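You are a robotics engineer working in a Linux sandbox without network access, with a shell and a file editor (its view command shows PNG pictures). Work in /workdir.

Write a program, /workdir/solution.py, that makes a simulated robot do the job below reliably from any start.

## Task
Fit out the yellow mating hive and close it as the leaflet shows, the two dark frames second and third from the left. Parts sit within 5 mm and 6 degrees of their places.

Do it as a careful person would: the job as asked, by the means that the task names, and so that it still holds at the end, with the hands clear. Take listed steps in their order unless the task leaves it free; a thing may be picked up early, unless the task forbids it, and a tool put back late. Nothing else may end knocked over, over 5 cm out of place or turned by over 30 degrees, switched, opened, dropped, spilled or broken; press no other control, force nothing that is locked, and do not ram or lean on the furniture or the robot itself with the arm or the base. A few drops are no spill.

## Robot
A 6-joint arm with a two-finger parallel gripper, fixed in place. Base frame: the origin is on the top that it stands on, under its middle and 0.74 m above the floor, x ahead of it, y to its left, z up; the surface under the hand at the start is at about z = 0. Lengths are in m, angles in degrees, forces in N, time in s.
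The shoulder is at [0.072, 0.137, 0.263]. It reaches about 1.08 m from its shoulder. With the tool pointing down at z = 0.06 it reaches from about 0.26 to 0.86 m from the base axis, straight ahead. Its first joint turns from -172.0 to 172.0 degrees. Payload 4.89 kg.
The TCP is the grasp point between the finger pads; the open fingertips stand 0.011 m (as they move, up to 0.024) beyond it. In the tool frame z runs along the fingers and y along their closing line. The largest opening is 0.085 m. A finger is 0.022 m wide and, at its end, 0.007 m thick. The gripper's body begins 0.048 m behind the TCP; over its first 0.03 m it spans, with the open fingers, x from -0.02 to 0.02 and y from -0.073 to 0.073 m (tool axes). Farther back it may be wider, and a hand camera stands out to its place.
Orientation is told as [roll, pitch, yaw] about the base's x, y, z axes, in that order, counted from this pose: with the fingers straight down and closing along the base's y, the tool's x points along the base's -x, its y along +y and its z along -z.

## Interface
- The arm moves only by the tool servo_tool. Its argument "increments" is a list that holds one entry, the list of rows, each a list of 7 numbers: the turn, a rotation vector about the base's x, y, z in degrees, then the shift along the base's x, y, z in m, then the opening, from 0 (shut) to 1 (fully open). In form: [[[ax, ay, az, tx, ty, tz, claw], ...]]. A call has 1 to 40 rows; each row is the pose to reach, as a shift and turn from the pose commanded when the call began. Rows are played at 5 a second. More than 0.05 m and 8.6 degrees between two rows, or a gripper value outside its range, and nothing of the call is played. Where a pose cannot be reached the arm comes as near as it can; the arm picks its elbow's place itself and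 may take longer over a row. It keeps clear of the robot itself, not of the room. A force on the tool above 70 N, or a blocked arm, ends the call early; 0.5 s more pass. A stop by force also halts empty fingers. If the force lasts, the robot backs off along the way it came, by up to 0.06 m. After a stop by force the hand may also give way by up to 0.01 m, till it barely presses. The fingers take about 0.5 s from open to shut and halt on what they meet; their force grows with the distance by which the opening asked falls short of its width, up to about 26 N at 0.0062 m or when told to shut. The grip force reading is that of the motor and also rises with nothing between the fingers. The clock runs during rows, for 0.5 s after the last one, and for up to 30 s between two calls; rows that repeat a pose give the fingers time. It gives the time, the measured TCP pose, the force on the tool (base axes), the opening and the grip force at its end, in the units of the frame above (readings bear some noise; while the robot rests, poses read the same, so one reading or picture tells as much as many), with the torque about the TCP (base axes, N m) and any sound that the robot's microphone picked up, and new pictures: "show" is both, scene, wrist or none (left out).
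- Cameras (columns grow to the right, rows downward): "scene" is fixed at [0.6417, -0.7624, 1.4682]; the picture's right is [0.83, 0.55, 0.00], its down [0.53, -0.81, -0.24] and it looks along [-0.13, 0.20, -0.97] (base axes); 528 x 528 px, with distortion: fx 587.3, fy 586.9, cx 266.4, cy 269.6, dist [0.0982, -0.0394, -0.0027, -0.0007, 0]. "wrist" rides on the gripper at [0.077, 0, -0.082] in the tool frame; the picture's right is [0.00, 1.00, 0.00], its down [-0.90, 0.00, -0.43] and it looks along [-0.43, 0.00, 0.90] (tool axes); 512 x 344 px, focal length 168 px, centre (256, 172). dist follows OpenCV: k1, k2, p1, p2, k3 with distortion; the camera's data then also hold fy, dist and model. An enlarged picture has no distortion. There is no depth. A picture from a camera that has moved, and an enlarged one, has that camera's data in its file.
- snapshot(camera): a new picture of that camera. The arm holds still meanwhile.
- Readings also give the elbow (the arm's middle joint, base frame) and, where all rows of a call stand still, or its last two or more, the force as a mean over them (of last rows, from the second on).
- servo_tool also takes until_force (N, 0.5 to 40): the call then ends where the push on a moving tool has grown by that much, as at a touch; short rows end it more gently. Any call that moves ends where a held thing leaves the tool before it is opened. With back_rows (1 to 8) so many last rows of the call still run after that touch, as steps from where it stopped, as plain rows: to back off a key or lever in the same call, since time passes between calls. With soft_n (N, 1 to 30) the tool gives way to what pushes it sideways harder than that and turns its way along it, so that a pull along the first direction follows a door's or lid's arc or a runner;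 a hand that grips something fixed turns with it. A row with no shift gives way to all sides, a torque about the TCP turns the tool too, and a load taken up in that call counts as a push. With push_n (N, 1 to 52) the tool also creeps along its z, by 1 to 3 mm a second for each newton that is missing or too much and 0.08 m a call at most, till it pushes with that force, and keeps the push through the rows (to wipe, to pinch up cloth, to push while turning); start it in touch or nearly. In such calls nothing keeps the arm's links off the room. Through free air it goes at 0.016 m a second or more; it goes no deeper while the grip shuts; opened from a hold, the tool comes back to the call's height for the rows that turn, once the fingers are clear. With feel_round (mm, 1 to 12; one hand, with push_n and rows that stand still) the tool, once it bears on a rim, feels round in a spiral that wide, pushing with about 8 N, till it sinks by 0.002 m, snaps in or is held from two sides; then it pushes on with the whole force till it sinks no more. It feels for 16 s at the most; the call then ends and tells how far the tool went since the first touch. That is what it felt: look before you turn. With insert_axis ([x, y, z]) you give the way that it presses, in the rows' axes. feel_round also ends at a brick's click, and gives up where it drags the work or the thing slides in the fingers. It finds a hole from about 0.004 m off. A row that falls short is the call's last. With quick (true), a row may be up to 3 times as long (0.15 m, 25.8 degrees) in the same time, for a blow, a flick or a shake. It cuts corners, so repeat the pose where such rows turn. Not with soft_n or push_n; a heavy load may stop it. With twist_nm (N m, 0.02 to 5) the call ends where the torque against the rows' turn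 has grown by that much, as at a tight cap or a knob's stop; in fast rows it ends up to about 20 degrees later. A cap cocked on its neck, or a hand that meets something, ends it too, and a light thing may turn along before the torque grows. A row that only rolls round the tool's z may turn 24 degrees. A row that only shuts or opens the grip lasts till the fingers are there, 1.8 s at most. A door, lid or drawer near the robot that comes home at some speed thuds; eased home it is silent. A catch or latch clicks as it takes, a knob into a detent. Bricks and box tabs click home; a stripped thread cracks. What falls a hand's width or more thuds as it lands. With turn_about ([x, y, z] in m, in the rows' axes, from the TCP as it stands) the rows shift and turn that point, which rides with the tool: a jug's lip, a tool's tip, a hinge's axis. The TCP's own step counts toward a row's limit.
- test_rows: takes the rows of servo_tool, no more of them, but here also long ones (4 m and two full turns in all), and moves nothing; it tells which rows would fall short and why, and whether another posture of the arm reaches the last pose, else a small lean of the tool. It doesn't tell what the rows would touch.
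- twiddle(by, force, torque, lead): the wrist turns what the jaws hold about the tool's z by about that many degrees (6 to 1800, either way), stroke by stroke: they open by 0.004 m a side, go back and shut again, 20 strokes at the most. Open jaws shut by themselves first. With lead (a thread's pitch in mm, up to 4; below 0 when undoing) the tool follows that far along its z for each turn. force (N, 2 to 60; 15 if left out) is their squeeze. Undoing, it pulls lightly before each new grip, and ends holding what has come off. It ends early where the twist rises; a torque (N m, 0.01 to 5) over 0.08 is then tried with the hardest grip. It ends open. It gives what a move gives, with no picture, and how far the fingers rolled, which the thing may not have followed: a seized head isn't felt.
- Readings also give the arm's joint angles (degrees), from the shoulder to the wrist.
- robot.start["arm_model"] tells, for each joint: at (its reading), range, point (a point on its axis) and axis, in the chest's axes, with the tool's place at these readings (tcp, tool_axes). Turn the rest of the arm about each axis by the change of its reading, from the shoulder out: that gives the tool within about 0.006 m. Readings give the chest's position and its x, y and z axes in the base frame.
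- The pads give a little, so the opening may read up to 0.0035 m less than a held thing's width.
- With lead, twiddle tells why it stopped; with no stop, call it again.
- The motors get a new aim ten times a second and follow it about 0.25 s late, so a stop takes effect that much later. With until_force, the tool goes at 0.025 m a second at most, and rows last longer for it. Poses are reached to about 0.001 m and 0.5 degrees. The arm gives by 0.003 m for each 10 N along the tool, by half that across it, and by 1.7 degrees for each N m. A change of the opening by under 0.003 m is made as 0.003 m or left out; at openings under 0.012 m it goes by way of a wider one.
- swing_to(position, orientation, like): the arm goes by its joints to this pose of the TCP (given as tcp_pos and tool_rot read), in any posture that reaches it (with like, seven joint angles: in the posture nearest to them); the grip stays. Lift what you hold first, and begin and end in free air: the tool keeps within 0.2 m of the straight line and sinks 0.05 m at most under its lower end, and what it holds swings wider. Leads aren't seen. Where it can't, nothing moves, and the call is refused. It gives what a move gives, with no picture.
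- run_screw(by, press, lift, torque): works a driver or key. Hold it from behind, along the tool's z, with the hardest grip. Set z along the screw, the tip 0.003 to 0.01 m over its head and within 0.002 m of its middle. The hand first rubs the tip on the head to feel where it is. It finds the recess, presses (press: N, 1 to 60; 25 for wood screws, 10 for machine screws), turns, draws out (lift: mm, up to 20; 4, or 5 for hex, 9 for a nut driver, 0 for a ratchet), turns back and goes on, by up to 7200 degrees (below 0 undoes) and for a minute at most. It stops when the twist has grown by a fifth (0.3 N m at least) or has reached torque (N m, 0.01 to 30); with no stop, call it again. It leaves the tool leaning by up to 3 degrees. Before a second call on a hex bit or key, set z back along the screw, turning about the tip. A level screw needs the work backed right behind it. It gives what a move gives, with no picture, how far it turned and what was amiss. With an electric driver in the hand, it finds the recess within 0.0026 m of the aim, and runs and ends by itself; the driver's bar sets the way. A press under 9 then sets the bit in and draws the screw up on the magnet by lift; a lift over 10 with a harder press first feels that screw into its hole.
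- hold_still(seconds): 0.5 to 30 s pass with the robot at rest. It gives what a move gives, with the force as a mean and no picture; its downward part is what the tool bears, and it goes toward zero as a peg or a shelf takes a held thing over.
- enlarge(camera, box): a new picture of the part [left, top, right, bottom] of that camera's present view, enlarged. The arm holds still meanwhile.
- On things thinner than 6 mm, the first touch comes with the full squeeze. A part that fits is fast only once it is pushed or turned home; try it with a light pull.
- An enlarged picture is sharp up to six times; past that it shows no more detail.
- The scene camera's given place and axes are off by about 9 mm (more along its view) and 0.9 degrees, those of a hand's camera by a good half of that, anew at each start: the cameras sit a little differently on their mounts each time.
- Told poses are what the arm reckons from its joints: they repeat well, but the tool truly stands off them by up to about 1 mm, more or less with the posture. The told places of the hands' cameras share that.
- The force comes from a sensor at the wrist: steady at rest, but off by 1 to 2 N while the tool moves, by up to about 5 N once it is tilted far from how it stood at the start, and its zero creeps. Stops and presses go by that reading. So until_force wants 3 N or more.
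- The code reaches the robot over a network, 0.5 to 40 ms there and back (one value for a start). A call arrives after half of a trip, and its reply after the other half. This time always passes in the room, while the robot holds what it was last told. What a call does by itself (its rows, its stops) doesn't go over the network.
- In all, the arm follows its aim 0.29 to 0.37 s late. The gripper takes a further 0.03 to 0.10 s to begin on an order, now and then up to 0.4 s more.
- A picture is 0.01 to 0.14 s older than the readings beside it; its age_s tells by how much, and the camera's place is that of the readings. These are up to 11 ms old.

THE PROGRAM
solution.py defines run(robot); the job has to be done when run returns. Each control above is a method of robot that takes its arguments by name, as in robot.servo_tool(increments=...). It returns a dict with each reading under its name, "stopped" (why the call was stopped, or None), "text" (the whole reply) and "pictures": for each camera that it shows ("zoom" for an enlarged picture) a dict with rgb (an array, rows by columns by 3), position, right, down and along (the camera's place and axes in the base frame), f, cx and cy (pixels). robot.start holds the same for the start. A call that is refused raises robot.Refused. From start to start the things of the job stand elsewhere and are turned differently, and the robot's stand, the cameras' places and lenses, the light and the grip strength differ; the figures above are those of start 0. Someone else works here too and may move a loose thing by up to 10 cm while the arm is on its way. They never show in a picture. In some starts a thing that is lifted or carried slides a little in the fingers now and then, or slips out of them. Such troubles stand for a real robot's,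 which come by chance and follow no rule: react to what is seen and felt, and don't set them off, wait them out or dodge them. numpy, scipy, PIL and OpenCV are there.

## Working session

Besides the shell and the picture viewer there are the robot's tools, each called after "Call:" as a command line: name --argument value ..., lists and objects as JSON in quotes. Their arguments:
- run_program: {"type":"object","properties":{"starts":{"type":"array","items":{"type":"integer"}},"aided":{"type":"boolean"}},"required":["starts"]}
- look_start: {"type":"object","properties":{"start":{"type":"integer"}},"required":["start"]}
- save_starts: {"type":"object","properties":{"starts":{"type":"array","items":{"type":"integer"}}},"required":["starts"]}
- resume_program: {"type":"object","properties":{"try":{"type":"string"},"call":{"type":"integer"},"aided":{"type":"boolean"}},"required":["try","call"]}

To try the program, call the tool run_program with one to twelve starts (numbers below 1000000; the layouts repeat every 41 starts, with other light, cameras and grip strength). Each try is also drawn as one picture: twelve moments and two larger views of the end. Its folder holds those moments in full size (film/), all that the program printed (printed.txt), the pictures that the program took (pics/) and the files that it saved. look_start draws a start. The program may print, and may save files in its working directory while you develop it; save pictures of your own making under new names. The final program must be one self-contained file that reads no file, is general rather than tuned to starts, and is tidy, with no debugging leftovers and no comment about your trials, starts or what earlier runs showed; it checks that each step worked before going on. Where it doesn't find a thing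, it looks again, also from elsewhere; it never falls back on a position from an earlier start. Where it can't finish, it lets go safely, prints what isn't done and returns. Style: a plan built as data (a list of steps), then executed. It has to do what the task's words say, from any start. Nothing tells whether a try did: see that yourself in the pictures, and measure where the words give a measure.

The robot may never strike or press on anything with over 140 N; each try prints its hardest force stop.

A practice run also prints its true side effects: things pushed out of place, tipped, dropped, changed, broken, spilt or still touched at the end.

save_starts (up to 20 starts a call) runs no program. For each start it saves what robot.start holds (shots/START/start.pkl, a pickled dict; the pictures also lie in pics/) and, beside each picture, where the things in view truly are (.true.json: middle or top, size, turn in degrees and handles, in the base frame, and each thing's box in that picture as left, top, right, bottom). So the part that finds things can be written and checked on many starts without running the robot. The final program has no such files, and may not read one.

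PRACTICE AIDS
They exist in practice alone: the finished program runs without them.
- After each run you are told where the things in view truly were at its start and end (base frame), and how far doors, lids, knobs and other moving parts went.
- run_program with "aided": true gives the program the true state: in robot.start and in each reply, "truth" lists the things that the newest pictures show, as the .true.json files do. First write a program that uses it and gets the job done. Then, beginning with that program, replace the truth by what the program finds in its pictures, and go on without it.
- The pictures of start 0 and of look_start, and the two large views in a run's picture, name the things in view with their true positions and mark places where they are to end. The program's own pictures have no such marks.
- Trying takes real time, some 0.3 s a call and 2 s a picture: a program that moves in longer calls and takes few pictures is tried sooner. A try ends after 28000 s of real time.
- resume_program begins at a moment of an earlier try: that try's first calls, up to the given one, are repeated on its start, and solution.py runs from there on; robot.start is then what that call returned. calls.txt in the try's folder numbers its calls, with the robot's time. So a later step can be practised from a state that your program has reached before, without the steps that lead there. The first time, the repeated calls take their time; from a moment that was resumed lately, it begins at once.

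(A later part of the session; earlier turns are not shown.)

Call:
run_program --starts '[0,1,3,5,9,11,15,18,22,25]' --aided true

```text
start 0: the program ran to its end; ended at 59 s after 36 calls; force stops 0; side effects: none; picture: runs/007_start0/film.png
truly, at the start (base frame, m): mating hive body middle [0.46, -0.33, 0.059], turned 0.0 degrees; pale wax frame middle [0.035, -0.322, 0.06], turned -5.0 degrees; dark comb frame middle [0.215, -0.337, 0.06], turned -5.0 degrees; dark comb frame middle [0.08, -0.326, 0.06], turned -5.0 degrees; pale wax frame middle [0.17, -0.334, 0.06], turned -5.0 degrees; pale wax frame middle [0.26, -0.341, 0.06], turned -5.0 degrees; bee candy block middle [0.842, -0.551, 0.053], turned 50.0 degrees; bee candy block middle [0.85, -0.267, 0.053], turned 89.0 degrees; entrance slide middle [0.859, -0.48, 0.014], turned 33.0 degrees; hive feeder middle [0.665, -0.348, 0.056], turned -157.0 degrees; queen excluder middle [0.125, -0.33, 0.057], turned -5.0 degrees; crown board middle [0.643, -0.524, 0.019], turned -161.0 degrees; queen cage middle [0.745, -0.295, 0.037], turned 34.0 degrees; feed hole cork middle [0.915, -0.357, 0.019], turned 179.0 degrees; hive roof middle [0.132, -0.506, 0.039], turned -5.0 degrees; mating hive leaflet middle [0.421, 0.024, 0.133], turned -12.0 degrees
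truly, at the end (base frame, m): mating hive body middle [0.46, -0.33, 0.059], turned 0.0 degrees; pale wax frame middle [0.035, -0.322, 0.06], turned -5.0 degrees; dark comb frame middle [0.215, -0.337, 0.06], turned -5.0 degrees; dark comb frame middle [0.08, -0.326, 0.06], turned -5.0 degrees; pale wax frame middle [0.17, -0.334, 0.06], turned -5.0 degrees; pale wax frame middle [0.26, -0.341, 0.06], turned -5.0 degrees; bee candy block middle [0.842, -0.551, 0.053], turned 50.0 degrees; bee candy block middle [0.85, -0.267, 0.053], turned 89.0 degrees; entrance slide middle [0.859, -0.48, 0.014], turned 33.0 degrees; hive feeder middle [0.665, -0.348, 0.056], turned -157.0 degrees; queen excluder middle [0.125, -0.33, 0.057], turned -5.0 degrees; crown board middle [0.643, -0.524, 0.019], turned -161.0 degrees; queen cage middle [0.745, -0.295, 0.037], turned 34.0 degrees; feed hole cork middle [0.915, -0.357, 0.019], turned 179.0 degrees; hive roof middle [0.132, -0.506, 0.039], turned -5.0 degrees; frame board middle [0.139, -0.421, 0.049], turned -5.0 degrees
['the upper arm leant on something, up to 5 N']
no ik -129.6047298455115 25
no ik -29.60472984551152 20
no ik 70.39527015448849 25

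start 1: the program ran to its end; ended at 72 s after 46 calls; force stops 0; side effects: none; picture: runs/007_start1/film.png
truly, at the start (base frame, m): mating hive body middle [0.592, -0.002, 0.059], turned -82.0 degrees; pale wax frame middle [0.251, -0.289, 0.06], turned 47.0 degrees; dark comb frame middle [0.374, -0.158, 0.06], turned 47.0 degrees; dark comb frame middle [0.282, -0.256, 0.06], turned 47.0 degrees; pale wax frame middle [0.343, -0.191, 0.06], turned 47.0 degrees; pale wax frame middle [0.405, -0.126, 0.06], turned 47.0 degrees; bee candy block middle [0.814, 0.178, 0.053], turned 145.0 degrees; bee candy block middle [0.784, 0.087, 0.053], turned -168.0 degrees; entrance slide middle [0.864, 0.203, 0.017], turned -115.0 degrees; hive feeder middle [0.734, 0.164, 0.056], turned 47.0 degrees; queen excluder middle [0.313, -0.224, 0.057], turned 47.0 degrees; crown board middle [0.943, 0.118, 0.019], turned 47.0 degrees; queen cage middle [0.803, 0.33, 0.037], turned 139.0 degrees; feed hole cork middle [0.661, 0.255, 0.011], turned -138.0 degrees; hive roof middle [0.413, -0.393, 0.039], turned -142.0 degrees; mating hive leaflet middle [0.295, 0.257, 0.133], turned 49.0 degrees
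truly, at the end (base frame, m): mating hive body middle [0.592, -0.002, 0.059], turned -82.0 degrees; pale wax frame middle [0.251, -0.289, 0.06], turned 47.0 degrees; dark comb frame middle [0.374, -0.158, 0.06], turned 47.0 degrees; dark comb frame middle [0.282, -0.256, 0.06], turned 47.0 degrees; pale wax frame middle [0.343, -0.191, 0.06], turned 47.0 degrees; pale wax frame middle [0.405, -0.126, 0.06], turned 47.0 degrees; bee candy block middle [0.814, 0.178, 0.053], turned 145.0 degrees; bee candy block middle [0.784, 0.087, 0.053], turned -168.0 degrees; entrance slide middle [0.864, 0.203, 0.017], turned -115.0 degrees; hive feeder middle [0.734, 0.164, 0.056], turned 47.0 degrees; queen excluder middle [0.313, -0.224, 0.057], turned 47.0 degrees; crown board middle [0.943, 0.118, 0.019], turned 47.0 degrees; queen cage middle [0.803, 0.33, 0.037], turned 139.0 degrees; feed hole cork middle [0.661, 0.255, 0.011], turned -138.0 degrees; hive roof middle [0.413, -0.393, 0.039], turned -142.0 degrees; frame board middle [0.393, -0.269, 0.049], turned 47.0 degrees
time: 7.0
tcp_pos: [0.4879, 0.3755, 0.4498]
tool_rot: [0.0, -0.1, 0.2]
ft_force: [0.1, -0.2, 0.7]
torque: [0.03, 0.01, -0.01]
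grip_width: 0.0853
grasp_force: 0.1
joint angles: [27.6, 8.2, 0.0, 80.6, 89.0, 90.0, 27.5]
elbow: [0.1112, 0.034, 0.684]
the upper arm leant on something, up to 10 N
chest position: [-0.0001, -0.0001, 0.2629]
chest axes: [[1.0, 0.0, 0.0], [0.0, 1.0, 0.0], [0.0, 0.0, 1.0]]

start 3: the program ran to its end; ended at 67 s after 45 calls; force stops 0; side effects: none; picture: runs/007_start3/film.png
truly, at the start (base frame, m): mating hive body middle [0.514, -0.021, 0.059], turned 48.0 degrees; pale wax frame middle [0.227, -0.327, 0.06], turned 45.0 degrees; dark comb frame middle [0.353, -0.199, 0.06], turned 45.0 degrees; dark comb frame middle [0.259, -0.295, 0.06], turned 45.0 degrees; pale wax frame middle [0.322, -0.231, 0.06], turned 45.0 degrees; pale wax frame middle [0.385, -0.167, 0.06], turned 45.0 degrees; bee candy block middle [0.665, 0.219, 0.053], turned -159.0 degrees; bee candy block middle [0.79, 0.132, 0.053], turned -122.0 degrees; entrance slide middle [0.714, 0.275, 0.013], turned 87.0 degrees; hive feeder middle [0.712, 0.077, 0.056], turned 155.0 degrees; queen excluder middle [0.29, -0.263, 0.057], turned 45.0 degrees; crown board middle [0.879, 0.076, 0.019], turned 45.0 degrees; queen cage middle [0.799, 0.234, 0.037], turned -180.0 degrees; feed hole cork middle [0.747, 0.396, 0.011], turned 171.0 degrees; hive roof middle [0.426, -0.388, 0.039], turned -144.0 degrees; mating hive leaflet middle [0.299, 0.295, 0.133], turned 44.0 degrees
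truly, at the end (base frame, m): mating hive body middle [0.514, -0.021, 0.059], turned 48.0 degrees; pale wax frame middle [0.227, -0.327, 0.06], turned 45.0 degrees; dark comb frame middle [0.353, -0.199, 0.06], turned 45.0 degrees; dark comb frame middle [0.259, -0.295, 0.06], turned 45.0 degrees; pale wax frame middle [0.322, -0.231, 0.06], turned 45.0 degrees; pale wax frame middle [0.385, -0.167, 0.06], turned 45.0 degrees; bee candy block middle [0.665, 0.219, 0.053], turned -159.0 degrees; bee candy block middle [0.79, 0.132, 0.053], turned -122.0 degrees; entrance slide middle [0.714, 0.275, 0.013], turned 87.0 degrees; hive feeder middle [0.712, 0.077, 0.056], turned 155.0 degrees; queen excluder middle [0.29, -0.263, 0.057], turned 45.0 degrees; crown board middle [0.879, 0.076, 0.019], turned 45.0 degrees; queen cage middle [0.799, 0.234, 0.037], turned -180.0 degrees; feed hole cork middle [0.747, 0.396, 0.011], turned 171.0 degrees; hive roof middle [0.426, -0.388, 0.039], turned -144.0 degrees; frame board middle [0.37, -0.311, 0.049], turned 45.0 degrees
['the upper arm leant on something, up to 7 N']

start 5: the program ran to its end; ended at 67 s after 45 calls; force stops 0; side effects: none; picture: runs/007_start5/film.png
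truly, at the start (base frame, m): mating hive body middle [0.555, 0.074, 0.059], turned 25.0 degrees; pale wax frame middle [0.246, -0.216, 0.06], turned 45.0 degrees; dark comb frame middle [0.373, -0.089, 0.06], turned 45.0 degrees; dark comb frame middle [0.278, -0.185, 0.06], turned 45.0 degrees; pale wax frame middle [0.341, -0.121, 0.06], turned 45.0 degrees; pale wax frame middle [0.405, -0.057, 0.06], turned 45.0 degrees; bee candy block middle [0.78, 0.191, 0.053], turned -104.0 degrees; bee candy block middle [0.74, 0.306, 0.053], turned -135.0 degrees; entrance slide middle [0.839, 0.309, 0.025], turned 53.0 degrees; hive feeder middle [0.681, 0.278, 0.056], turned -142.0 degrees; queen excluder middle [0.309, -0.153, 0.057], turned 45.0 degrees; crown board middle [0.922, 0.202, 0.019], turned 47.0 degrees; queen cage middle [0.751, 0.368, 0.037], turned -91.0 degrees; feed hole cork middle [0.838, 0.44, 0.019], turned -32.0 degrees; hive roof middle [0.449, -0.261, 0.039], turned 45.0 degrees; mating hive leaflet middle [0.3, 0.345, 0.133], turned 46.0 degrees
truly, at the end (base frame, m): mating hive body middle [0.555, 0.074, 0.059], turned 25.0 degrees; pale wax frame middle [0.246, -0.216, 0.06], turned 45.0 degrees; dark comb frame middle [0.373, -0.089, 0.06], turned 45.0 degrees; dark comb frame middle [0.278, -0.185, 0.06], turned 45.0 degrees; pale wax frame middle [0.341, -0.121, 0.06], turned 45.0 degrees; pale wax frame middle [0.405, -0.057, 0.06], turned 45.0 degrees; bee candy block middle [0.78, 0.191, 0.053], turned -104.0 degrees; bee candy block middle [0.74, 0.306, 0.053], turned -135.0 degrees; entrance slide middle [0.839, 0.309, 0.025], turned 53.0 degrees; hive feeder middle [0.681, 0.278, 0.056], turned -142.0 degrees; queen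 excluder middle [0.309, -0.153, 0.057], turned 45.0 degrees; crown board middle [0.922, 0.202, 0.019], turned 47.0 degrees; queen cage middle [0.751, 0.368, 0.037], turned -91.0 degrees; feed hole cork middle [0.838, 0.44, 0.019], turned -32.0 degrees; hive roof middle [0.449, -0.261, 0.039], turned 45.0 degrees; frame board middle [0.389, -0.201, 0.049], turned 45.0 degrees

start 9: the program ran to its end; ended at 69 s after 45 calls; force stops 0; side effects: none; picture: runs/007_start9/film.png
truly, at the start (base frame, m): mating hive body middle [0.566, -0.143, 0.059], turned 105.0 degrees; pale wax frame middle [0.174, -0.363, 0.06], turned 48.0 degrees; dark comb frame middle [0.295, -0.23, 0.06], turned 48.0 degrees; dark comb frame middle [0.204, -0.33, 0.06], turned 48.0 degrees; pale wax frame middle [0.265, -0.263, 0.06], turned 48.0 degrees; pale wax frame middle [0.325, -0.196, 0.06], turned 48.0 degrees; bee candy block middle [0.693, 0.033, 0.053], turned -32.0 degrees; bee candy block middle [0.721, 0.097, 0.053], turned 4.0 degrees; entrance slide middle [0.812, 0.128, 0.014], turned 48.0 degrees; hive feeder middle [0.597, 0.107, 0.056], turned -173.0 degrees; queen excluder middle [0.234, -0.296, 0.057], turned 48.0 degrees; crown board middle [0.844, 0.041, 0.019], turned 45.0 degrees; queen cage middle [0.654, 0.155, 0.037], turned -69.0 degrees; feed hole cork middle [0.865, 0.302, 0.011], turned 37.0 degrees; hive roof middle [0.379, -0.398, 0.039], turned 48.0 degrees; mating hive leaflet middle [0.304, 0.282, 0.133], turned 41.0 degrees
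truly, at the end (base frame, m): mating hive body middle [0.566, -0.143, 0.059], turned 105.0 degrees; pale wax frame middle [0.174, -0.363, 0.06], turned 48.0 degrees; dark comb frame middle [0.295, -0.23, 0.06], turned 48.0 degrees; dark comb frame middle [0.204, -0.33, 0.06], turned 48.0 degrees; pale wax frame middle [0.265, -0.263, 0.06], turned 48.0 degrees; pale wax frame middle [0.325, -0.196, 0.06], turned 48.0 degrees; bee candy block middle [0.693, 0.033, 0.053], turned -32.0 degrees; bee candy block middle [0.721, 0.097, 0.053], turned 4.0 degrees; entrance slide middle [0.812, 0.128, 0.014], turned 48.0 degrees; hive feeder middle [0.597, 0.107, 0.056], turned -173.0 degrees; queen excluder middle [0.234, -0.296, 0.057], turned 48.0 degrees; crown board middle [0.844, 0.041, 0.019], turned 45.0 degrees; queen cage middle [0.654, 0.155, 0.037], turned -69.0 degrees; feed hole cork middle [0.865, 0.302, 0.011], turned 37.0 degrees; hive roof middle [0.379, -0.398, 0.039], turned 48.0 degrees; frame board middle [0.316, -0.34, 0.049], turned 48.0 degrees
['the upper arm leant on something, up to 13 N']
['the upper arm leant on something, up to 4 N']

start 11: the program ran to its end; ended at 69 s after 45 calls; force stops 0; side effects: none; picture: runs/007_start11/film.png
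truly, at the start (base frame, m): mating hive body middle [0.584, 0.065, 0.059], turned -42.0 degrees; pale wax frame middle [0.261, -0.296, 0.06], turned 49.0 degrees; dark comb frame middle [0.379, -0.16, 0.06], turned 49.0 degrees; dark comb frame middle [0.291, -0.262, 0.06], turned 49.0 degrees; pale wax frame middle [0.35, -0.194, 0.06], turned 49.0 degrees; pale wax frame middle [0.409, -0.126, 0.06], turned 49.0 degrees; bee candy block middle [0.811, 0.149, 0.053], turned -56.0 degrees; bee candy block middle [0.8, 0.238, 0.053], turned -22.0 degrees; entrance slide middle [0.88, 0.258, 0.018], turned -110.0 degrees; hive feeder middle [0.728, 0.127, 0.056], turned 65.0 degrees; queen excluder middle [0.32, -0.228, 0.057], turned 49.0 degrees; crown board middle [0.914, 0.111, 0.019], turned 45.0 degrees; queen cage middle [0.801, 0.34, 0.037], turned 133.0 degrees; feed hole cork middle [0.754, 0.412, 0.011], turned -92.0 degrees; hive roof middle [0.467, -0.326, 0.039], turned 49.0 degrees; mating hive leaflet middle [0.306, 0.291, 0.133], turned 44.0 degrees
truly, at the end (base frame, m): mating hive body middle [0.584, 0.065, 0.059], turned -42.0 degrees; pale wax frame middle [0.261, -0.296, 0.06], turned 49.0 degrees; dark comb frame middle [0.379, -0.16, 0.06], turned 49.0 degrees; dark comb frame middle [0.291, -0.262, 0.06], turned 49.0 degrees; pale wax frame middle [0.35, -0.194, 0.06], turned 49.0 degrees; pale wax frame middle [0.409, -0.126, 0.06], turned 49.0 degrees; bee candy block middle [0.811, 0.149, 0.053], turned -56.0 degrees; bee candy block middle [0.8, 0.238, 0.053], turned -22.0 degrees; entrance slide middle [0.88, 0.258, 0.018], turned -110.0 degrees; hive feeder middle [0.728, 0.127, 0.056], turned 65.0 degrees; queen excluder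 middle [0.32, -0.228, 0.057], turned 49.0 degrees; crown board middle [0.914, 0.111, 0.019], turned 45.0 degrees; queen cage middle [0.801, 0.34, 0.037], turned 133.0 degrees; feed hole cork middle [0.754, 0.412, 0.011], turned -92.0 degrees; hive roof middle [0.467, -0.326, 0.039], turned 49.0 degrees; frame board middle [0.402, -0.271, 0.049], turned 49.0 degrees
['the upper arm leant on something, up to 4 N']

start 15: the program ran to its end; ended at 66 s after 45 calls; force stops 0; side effects: none; picture: runs/007_start15/film.png
truly, at the start (base frame, m): mating hive body middle [0.646, 0.009, 0.059], turned -116.0 degrees; pale wax frame middle [0.264, -0.229, 0.06], turned 47.0 degrees; dark comb frame middle [0.386, -0.097, 0.06], turned 47.0 degrees; dark comb frame middle [0.295, -0.196, 0.06], turned 47.0 degrees; pale wax frame middle [0.356, -0.13, 0.06], turned 47.0 degrees; pale wax frame middle [0.417, -0.063, 0.06], turned 47.0 degrees; bee candy block middle [0.817, 0.218, 0.053], turned -97.0 degrees; bee candy block middle [0.8, 0.316, 0.053], turned 46.0 degrees; entrance slide middle [0.794, 0.415, 0.009], turned -148.0 degrees; hive feeder middle [0.728, 0.205, 0.056], turned 24.0 degrees; queen excluder middle [0.325, -0.163, 0.057], turned 47.0 degrees; crown board middle [0.914, 0.182, 0.019], turned 45.0 degrees; queen cage middle [0.655, 0.281, 0.037], turned -55.0 degrees; feed hole cork middle [0.649, 0.386, 0.011], turned 67.0 degrees; hive roof middle [0.469, -0.265, 0.039], turned 47.0 degrees; frame board middle [0.406, -0.208, 0.049], turned 47.0 degrees
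truly, at the end (base frame, m): mating hive body middle [0.646, 0.009, 0.059], turned -116.0 degrees; pale wax frame middle [0.264, -0.229, 0.06], turned 47.0 degrees; dark comb frame middle [0.386, -0.097, 0.06], turned 47.0 degrees; dark comb frame middle [0.295, -0.196, 0.06], turned 47.0 degrees; pale wax frame middle [0.356, -0.13, 0.06], turned 47.0 degrees; pale wax frame middle [0.417, -0.063, 0.06], turned 47.0 degrees; bee candy block middle [0.817, 0.218, 0.053], turned -97.0 degrees; bee candy block middle [0.8, 0.316, 0.053], turned 46.0 degrees; entrance slide middle [0.794, 0.415, 0.009], turned -148.0 degrees; hive feeder middle [0.728, 0.205, 0.056], turned 24.0 degrees; queen excluder middle [0.325, -0.163, 0.057], turned 47.0 degrees; crown board middle [0.914, 0.182, 0.019], turned 45.0 degrees; queen cage middle [0.655, 0.281, 0.037], turned -55.0 degrees; feed hole cork middle [0.649, 0.386, 0.011], turned 67.0 degrees; hive roof middle [0.469, -0.265, 0.039], turned 47.0 degrees; frame board middle [0.406, -0.208, 0.049], turned 47.0 degrees

start 18: the program ran to its end; ended at 70 s after 45 calls; force stops 0; side effects: none; picture: runs/007_start18/film.png
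truly, at the start (base frame, m): mating hive body middle [0.605, -0.1, 0.059], turned -85.0 degrees; pale wax frame middle [0.206, -0.329, 0.06], turned 44.0 degrees; dark comb frame middle [0.336, -0.204, 0.06], turned 44.0 degrees; dark comb frame middle [0.239, -0.298, 0.06], turned 44.0 degrees; pale wax frame middle [0.304, -0.235, 0.06], turned 44.0 degrees; pale wax frame middle [0.369, -0.173, 0.06], turned 44.0 degrees; bee candy block middle [0.771, 0.107, 0.053], turned -135.0 degrees; bee candy block middle [0.735, 0.192, 0.053], turned 94.0 degrees; entrance slide middle [0.786, 0.294, 0.014], turned 57.0 degrees; hive feeder middle [0.696, 0.093, 0.056], turned -119.0 degrees; queen excluder middle [0.271, -0.267, 0.057], turned 44.0 degrees; crown board middle [0.879, 0.076, 0.019], turned 45.0 degrees; queen cage middle [0.813, 0.231, 0.037], turned 160.0 degrees; feed hole cork middle [0.603, 0.249, 0.011], turned -3.0 degrees; hive roof middle [0.382, -0.403, 0.039], turned 53.0 degrees; mating hive leaflet middle [0.271, 0.237, 0.133], turned 56.0 degrees
truly, at the end (base frame, m): mating hive body middle [0.605, -0.1, 0.059], turned -85.0 degrees; pale wax frame middle [0.206, -0.329, 0.06], turned 44.0 degrees; dark comb frame middle [0.336, -0.204, 0.06], turned 44.0 degrees; dark comb frame middle [0.239, -0.298, 0.06], turned 44.0 degrees; pale wax frame middle [0.304, -0.235, 0.06], turned 44.0 degrees; pale wax frame middle [0.369, -0.173, 0.06], turned 44.0 degrees; bee candy block middle [0.771, 0.107, 0.053], turned -135.0 degrees; bee candy block middle [0.735, 0.192, 0.053], turned 94.0 degrees; entrance slide middle [0.786, 0.294, 0.014], turned 57.0 degrees; hive feeder middle [0.696, 0.093, 0.056], turned -119.0 degrees; queen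 excluder middle [0.271, -0.267, 0.057], turned 44.0 degrees; crown board middle [0.879, 0.076, 0.019], turned 45.0 degrees; queen cage middle [0.813, 0.231, 0.037], turned 160.0 degrees; feed hole cork middle [0.603, 0.249, 0.011], turned -3.0 degrees; hive roof middle [0.382, -0.403, 0.039], turned 53.0 degrees; frame board middle [0.349, -0.316, 0.049], turned 44.0 degrees

start 22: the program ran to its end; ended at 69 s after 45 calls; force stops 0; side effects: none; picture: runs/007_start22/film.png
truly, at the start (base frame, m): mating hive body middle [0.605, -0.125, 0.059], turned -11.0 degrees; pale wax frame middle [0.221, -0.329, 0.06], turned 44.0 degrees; dark comb frame middle [0.35, -0.204, 0.06], turned 44.0 degrees; dark comb frame middle [0.253, -0.298, 0.06], turned 44.0 degrees; pale wax frame middle [0.318, -0.235, 0.06], turned 44.0 degrees; pale wax frame middle [0.382, -0.173, 0.06], turned 44.0 degrees; bee candy block middle [0.731, 0.287, 0.053], turned 49.0 degrees; bee candy block middle [0.748, 0.186, 0.053], turned 133.0 degrees; entrance slide middle [0.836, 0.194, 0.032], turned 42.0 degrees; hive feeder middle [0.673, 0.144, 0.056], turned 42.0 degrees; queen excluder middle [0.286, -0.267, 0.057], turned 44.0 degrees; crown board middle [0.877, 0.083, 0.019], turned 42.0 degrees; queen cage middle [0.752, 0.11, 0.037], turned -55.0 degrees; feed hole cork middle [0.801, 0.38, 0.013], turned 102.0 degrees; hive roof middle [0.382, -0.444, 0.038], turned 37.0 degrees; blue t-shirt middle [0.553, 0.587, 0.037], its own corners (two of the hem, then the upper outer ends) [[0.595, 0.607, 0.005], [0.559, 0.565, 0.005], [0.496, 0.504, 0.005], [0.548, 0.656, 0.005]], the middle of its top edge [0.53, 0.567, 0.061], 19% lying open
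truly, at the end (base frame, m): mating hive body middle [0.605, -0.125, 0.059], turned -11.0 degrees; pale wax frame middle [0.221, -0.329, 0.06], turned 44.0 degrees; dark comb frame middle [0.35, -0.204, 0.06], turned 44.0 degrees; dark comb frame middle [0.253, -0.298, 0.06], turned 44.0 degrees; pale wax frame middle [0.318, -0.235, 0.06], turned 44.0 degrees; pale wax frame middle [0.382, -0.173, 0.06], turned 44.0 degrees; bee candy block middle [0.731, 0.287, 0.053], turned 49.0 degrees; bee candy block middle [0.748, 0.186, 0.053], turned 133.0 degrees; entrance slide middle [0.836, 0.194, 0.032], turned 42.0 degrees; hive feeder middle [0.673, 0.144, 0.056], turned 42.0 degrees; queen excluder middle [0.286, -0.267, 0.057], turned 44.0 degrees; crown board middle [0.877, 0.083, 0.019], turned 42.0 degrees; queen cage middle [0.752, 0.11, 0.037], turned -55.0 degrees; feed hole cork middle [0.801, 0.38, 0.013], turned 102.0 degrees; hive roof middle [0.382, -0.444, 0.038], turned 37.0 degrees; frame board middle [0.364, -0.316, 0.049], turned 44.0 degrees
['the upper arm leant on something, up to 4 N']

start 25: the program ran to its end; ended at 65 s after 45 calls; force stops 0; side effects: none; picture: runs/007_start25/film.png
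truly, at the start (base frame, m): mating hive body middle [0.564, 0.024, 0.059], turned -74.0 degrees; pale wax frame middle [0.253, -0.286, 0.06], turned 48.0 degrees; dark comb frame middle [0.374, -0.153, 0.06], turned 48.0 degrees; dark comb frame middle [0.283, -0.253, 0.06], turned 48.0 degrees; pale wax frame middle [0.343, -0.186, 0.06], turned 48.0 degrees; pale wax frame middle [0.404, -0.12, 0.06], turned 48.0 degrees; bee candy block middle [0.716, 0.248, 0.053], turned 113.0 degrees; bee candy block middle [0.824, 0.146, 0.053], turned -47.0 degrees; entrance slide middle [0.858, 0.207, 0.024], turned -131.0 degrees; hive feeder middle [0.729, 0.145, 0.056], turned -127.0 degrees; queen excluder middle [0.313, -0.22, 0.057], turned 48.0 degrees; crown board middle [0.914, 0.111, 0.019], turned 45.0 degrees; queen cage middle [0.761, 0.273, 0.037], turned 83.0 degrees; feed hole cork middle [0.921, 0.382, 0.011], turned 137.0 degrees; hive roof middle [0.458, -0.321, 0.039], turned 48.0 degrees; mating hive leaflet middle [0.335, 0.287, 0.133], turned 52.0 degrees
truly, at the end (base frame, m): mating hive body middle [0.564, 0.024, 0.059], turned -74.0 degrees; pale wax frame middle [0.253, -0.286, 0.06], turned 48.0 degrees; dark comb frame middle [0.374, -0.153, 0.06], turned 48.0 degrees; dark comb frame middle [0.283, -0.253, 0.06], turned 48.0 degrees; pale wax frame middle [0.343, -0.186, 0.06], turned 48.0 degrees; pale wax frame middle [0.404, -0.12, 0.06], turned 48.0 degrees; bee candy block middle [0.716, 0.248, 0.053], turned 113.0 degrees; bee candy block middle [0.824, 0.146, 0.053], turned -47.0 degrees; entrance slide middle [0.858, 0.207, 0.024], turned -131.0 degrees; hive feeder middle [0.729, 0.145, 0.056], turned -127.0 degrees; queen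 excluder middle [0.313, -0.22, 0.057], turned 48.0 degrees; crown board middle [0.914, 0.111, 0.019], turned 45.0 degrees; queen cage middle [0.761, 0.273, 0.037], turned 83.0 degrees; feed hole cork middle [0.921, 0.382, 0.011], turned 137.0 degrees; hive roof middle [0.458, -0.321, 0.039], turned 48.0 degrees; frame board middle [0.395, -0.264, 0.049], turned 48.0 degrees
```

```bash
cd /workdir && ls && cat src/a_head.py src/b_geom.py && cat exp/base.py
```

```text
dev.py
exp
m1.py
m2.py
m3.py
mfit.py
mont.py
pics
runs
shots
solution.py
src
start0
tmp
"""Fit out the mating hive and close it, in the order of the leaflet.

Every part is found with the wrist camera, by matching a solid model to the colours and edges
in the pictures. Grasps are chosen with a model of the arm and hand, and parts are set down by
feel. PLAN, at the end of the file, lists the steps. Lengths are in m and angles in degrees,
but the solid models are written in mm.
"""
import itertools
from collections import namedtuple
from functools import lru_cache

import cv2
import numpy as np
from scipy.spatial import ConvexHull
from scipy.spatial.transform import Rotation

MM = 0.001


class Trouble(Exception):
    """A step did not go as it should."""
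# ---------------------------------------------------------------- poses and solids

def shift(x=0.0, y=0.0, z=0.0):
    pose = np.eye(4)
    pose[:3, 3] = x, y, z
    return pose


def turn(axis, degrees):
    i, j = {"x": (1, 2), "y": (2, 0), "z": (0, 1)}[axis]
    c, s = np.cos(np.radians(degrees)), np.sin(np.radians(degrees))
    pose = np.eye(4)
    pose[i, i], pose[i, j], pose[j, i], pose[j, j] = c, -s, s, c
    return pose


def twist(step):
    """The pose made of a shift (the first three numbers) and a rotation vector in radians."""
    pose = shift(*step[:3])
    pose[:3, :3] = Rotation.from_rotvec(step[3:]).as_matrix()
    return pose


def inverse(pose):
    result = np.eye(4)
    result[:3, :3] = pose[:3, :3].T
    result[:3, 3] = -pose[:3, :3].T @ pose[:3, 3]
    return result


def apply(pose, points):
    return np.asarray(points, float) @ pose[:3, :3].T + pose[:3, 3]


def unit(vectors):
    return vectors / np.maximum(np.linalg.norm(vectors, axis=-1, keepdims=True), 1e-12)


def heading(vector):
    return np.degrees(np.arctan2(vector[1], vector[0]))


def angle_between(a, b):
    return np.degrees(np.arccos(np.clip(unit(np.asarray(a, float)) @ unit(np.asarray(b, float)), -1, 1)))


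def rotation_between(a, b):
    """The rotation vector, in degrees about the base's axes, that turns pose a into pose b."""
    return Rotation.from_matrix(b[:3, :3] @ a[:3, :3].T).as_rotvec(degrees=True)


def box(colour, xs, ys, zs):
    return colour, np.array(list(itertools.product(xs, ys, zs)), float)


def prism(colour, axis, span, outline):
    """A convex outline in the two other axes, drawn out along the given one."""
    return colour, np.array([np.insert(np.array(corner, float), "xyz".index(axis), end)
                             for end in span for corner in outline])


def drum(colour, rings, x=0.0, y=0.0, sides=24):
    """A round solid through (diameter, height) rings."""
    angles = np.arange(sides) * 2 * np.pi / sides
    return colour, np.array([(x + d / 2 * np.cos(a), y + d / 2 * np.sin(a), z) for d, z in rings for a in angles])


def both(low, high):
    """A span and its mirror image."""
    return (low, high), (-high, -low)


class Shape:
    """A union of coloured convex solids."""

    def __init__(self, solids):
        self.solids = [(colour, corners * MM) for colour, corners in solids]
        planes, colours, edges, self.first = [], [], [], []
        for colour, corners in self.solids:
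            faces = ConvexHull(corners).equations
            faces = faces[np.unique(np.round(faces * [1e3, 1e3, 1e3, 1e5]) + 0.0, axis=0, return_index=True)[1]]
            touches = (np.abs(corners @ faces[:, :3].T + faces[:, 3]) < 1e-6).astype(int)
            edges += [(corners[i], corners[j]) for i, j in np.argwhere(np.triu(touches @ touches.T >= 2, 1))]
            self.first.append(len(colours))
            planes.append(faces)
            colours += [COLOUR_NAMES.index(colour)] * len(faces)
        self.planes, self.colours, self.edges = np.vstack(planes), np.array(colours), np.array(edges)
        self.corners = np.vstack([corners for _, corners in self.solids])
        self.middle = (self.corners.min(0) + self.corners.max(0)) / 2
        self.radius = np.linalg.norm(self.corners - self.middle, axis=1).max()
        self.wire = self.along_edges(0.005, ends=True)[0]

    def along_edges(self, spacing, ends=False):
        """Points along all edges, with the edges' directions."""
        start, run = self.edges[:, 0], self.edges[:, 1] - self.edges[:, 0]
        counts = np.maximum(1, np.round(np.linalg.norm(run, axis=1) / spacing)).astype(int)
        edge = np.repeat(np.arange(len(run)), counts + ends)
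        share = np.concatenate([np.linspace(0, 1, n + 1) if ends else (np.arange(n) + 0.5) / n for n in counts])
        return start[edge] + run[edge] * share[:, None], unit(run[edge])

    def cast(self, origin, rays):
        """How far each ray goes till it meets the shape, and the face that it meets."""
        slope = rays @ self.planes[:, :3].T
        slope[np.abs(slope) < 1e-9] = 1e-9
        reach = -(self.planes[:, :3] @ origin + self.planes[:, 3]) / slope
        entries = np.where(slope < 0, reach, -np.inf)
        enter = np.maximum.reduceat(entries, self.first, axis=1)
        leave = np.minimum.reduceat(np.where(slope > 0, reach, np.inf), self.first, axis=1)
        enter[(enter > leave) | (enter <= 0)] = np.inf
        solid = enter.argmin(1)
        owner = np.searchsorted(self.first, np.arange(len(self.planes)), side="right") - 1
        return enter.min(1), np.where(owner == solid[:, None], entries, -np.inf).argmax(1)

    def distance(self, points):
        """A lower bound on each point's distance from the shape, negative inside it."""
        heights = points @ self.planes[:, :3].T + self.planes[:, 3]
        return np.maximum.reduceat(heights, self.first, axis=1).min(1)


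def gap(shape_a, pose_a, shape_b, pose_b, enough=0.03):
    """The clearance between two shapes, counted up to `enough`."""
    least = enough
    relative = inverse(pose_b) @ pose_a
    if np.linalg.norm(apply(relative, shape_a.middle) - shape_b.middle) > shape_a.radius + shape_b.radius + enough:
        return least
    for points, shape in ((apply(relative, shape_a.wire), shape_b), (apply(inverse(relative), shape_b.wire), shape_a)):
        near = np.all((points > shape.corners.min(0) - enough) & (points < shape.corners.max(0) + enough), axis=1)
        if near.any():
            least = min(least, shape.distance(points[near]).min())
    return least
import numpy as np, pickle
from scipy.spatial.transform import Rotation as Rot
R0=np.diag([-1.,1,-1])
def rpy2R(r): return Rot.from_euler('xyz',r,degrees=True).as_matrix()@R0
def R2rpy(R): return Rot.from_matrix(R@R0).as_euler('xyz',degrees=True)
def Rz(a): return Rot.from_euler('z',a,degrees=True).as_matrix()
BASE=np.array([0.06,0,0.263]); A2,A3,D4,D5,TL=0.425,0.392,0.134,0.1,0.242
def fk(q):
    j1,j2,j3,j4,j5,j6=q; ph=j2+j3-j4
    R=Rz(j1)@Rot.from_euler('YXZ',[ph,90-j5,-j6],degrees=True).as_matrix()@R0
    a,b,c=np.radians([j2,j2+j3,ph])
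    w=np.array([A2*np.sin(a)+A3*np.sin(b)+D5*np.cos(c),D4,A2*np.cos(a)+A3*np.cos(b)-D5*np.sin(c)])
    return BASE+Rz(j1)@w+TL*R[:,2],R
def ik(p,R):
    w=np.array(p)-TL*R[:,2]-BASE; r=np.hypot(*w[:2])
    j1=np.degrees(np.arctan2(w[1],w[0])-np.arcsin(D4/r))
    ph,al,g=Rot.from_matrix(Rz(-j1)@R@R0).as_euler('YXZ',degrees=True)
    x=np.sqrt(r*r-D4*D4)-D5*np.cos(np.radians(ph)); z=w[2]+D5*np.sin(np.radians(ph))
    c=(x*x+z*z-A2*A2-A3*A3)/(2*A2*A3)
    if abs(c)>0.995: return None
    j3=np.arccos(c); j2=np.arctan2(x,z)-np.arctan2(A3*np.sin(j3),A2+A3*c)
    j2,j3=np.degrees([j2,j3])
    if abs(g)>172: return None
    return np.array([j1,j2,j3,j2+j3-ph,90-al,-g])
class Arm:
    def __init__(s,robot):
        s.r=robot; s.last=robot.start; s.log=[]; s.claw=1.0; s.truth={}
        s.sync()
    def sync(s):
        s.p=np.array(s.last['tcp_pos'],float); s.R=rpy2R(s.last['tool_rot'])
    def play(s,poses,claw=None,hold=2,**k):
        if claw is None: claw=s.claw
        s.claw=claw
        poses=list(poses)+[poses[-1]]*hold
        while poses:
            rows=[]
            for p,R in poses[:40]:
                w=Rot.from_matrix(R@s.R.T).as_rotvec(degrees=True)
                if np.linalg.norm(w)>150: break
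                rows.append([float(x) for x in [*w,*(p-s.p),claw]])
            s.last=s.r.servo_tool(increments=[rows],**k)
            s.p,s.R=poses[len(rows)-1]; poses=poses[len(rows):]
            m=[x for x in s.last if 'leant' in x or 'reach' in x]
            if m: print(m)
            if s.last['stopped']: print('STOP',s.last['stopped']); s.sync(); return s.last
        e=np.array(s.last['tcp_pos'])-s.p
        if np.linalg.norm(e)>0.003: print('off',e); s.sync()
        return s.last
    def move(s,p,R=None,claw=None,step=0.04,ang=8,hold=2,**k):
        if R is None: R=s.R
        p=np.array(p,float); d=p-s.p; w=Rot.from_matrix(R@s.R.T).as_rotvec()
        n=int(max(np.linalg.norm(d)/step,np.degrees(np.linalg.norm(w))/ang))+1
        return s.play([(s.p+d*i/n,Rot.from_rotvec(w*i/n).as_matrix()@s.R) for i in range(1,n+1)],claw,hold,**k)
    def go(s,p,R):
        q0,q1=ik(s.p,s.R),ik(p,R)
        if q1 is None: print('no ik',p,R2rpy(R)); return False
        n=1
        while True:
            P=[fk(q0+(q1-q0)*i/n) for i in range(n+1)]
            if all(np.linalg.norm(a[0]-b[0])<0.045 and Rot.from_matrix(a[1]@b[1].T).magnitude()<np.radians(7.5) for a,b in zip(P,P[1:])): break
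            n+=1
        s.play(P[1:]); return True
    def look(s,target,yaw,tilt,dist):
        """camera looks along azimuth yaw, tilt from the vertical"""
        R=rpy2R([0,25.5-tilt,yaw])
        cam=np.array(target)-R@np.array([-0.43,0,0.903])*dist
        p=cam-R@np.array([0.077,0,-0.082])
        low=min((p+R@np.array(c))[2] for c in [[0,0,0.02],[0.1,0,-0.08],[0.04,0,-0.05]])
        if low<0.13: print('too low',yaw,tilt); return False
        if ik(p,R) is None: print('no ik',yaw,tilt); return False
        if np.abs(ik(p,R)-ik(s.p,s.R)).max()>30 and s.p[2]<0.25:
            s.move([*s.p[:2],0.25],hold=0)
        return s.go(p,R)
    def pic(s,tag,zoom=1,at=None):
        if zoom==1: r=s.r.snapshot(camera='wrist'); p=r['pictures']['wrist']
        else:
            u,v=(256,172) if at is None else at
            w,h=256/zoom,172/zoom
            r=s.r.enlarge(camera='wrist',box=[int(u-w),int(v-h),int(u+w),int(v+h)]); p=r['pictures']['zoom']
        s.log.append(dict(tag=tag,pic=p,tcp=s.last['tcp_pos'],rot=s.last['tool_rot'],q=s.last['joint angles'],truth=r.get('truth'),width=s.last['grip_width']))
        return p
    def spic(s,tag,pt,half):
        c=s.r.start['pictures']['scene']; d=np.array(pt)-c['position']
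        u=c['cx']+c['f']*(d@c['right'])/(d@c['along']); v=c['cy']+c['f']*(d@c['down'])/(d@c['along']); h=max(44,half*c['f']/(d@c['along']))
        r=s.r.enlarge(camera='scene',box=[int(max(0,u-h)),int(max(0,v-h)),int(min(527,u+h)),int(min(527,v+h))]); p=r['pictures']['zoom']
        s.log.append(dict(tag='scene '+tag,pic=p,tcp=s.last['tcp_pos'],rot=s.last['tool_rot'],q=s.last['joint angles'],truth=r.get('truth'),width=s.last['grip_width']))
    def save(s): pickle.dump(s.log,open('log.pkl','wb'))
```

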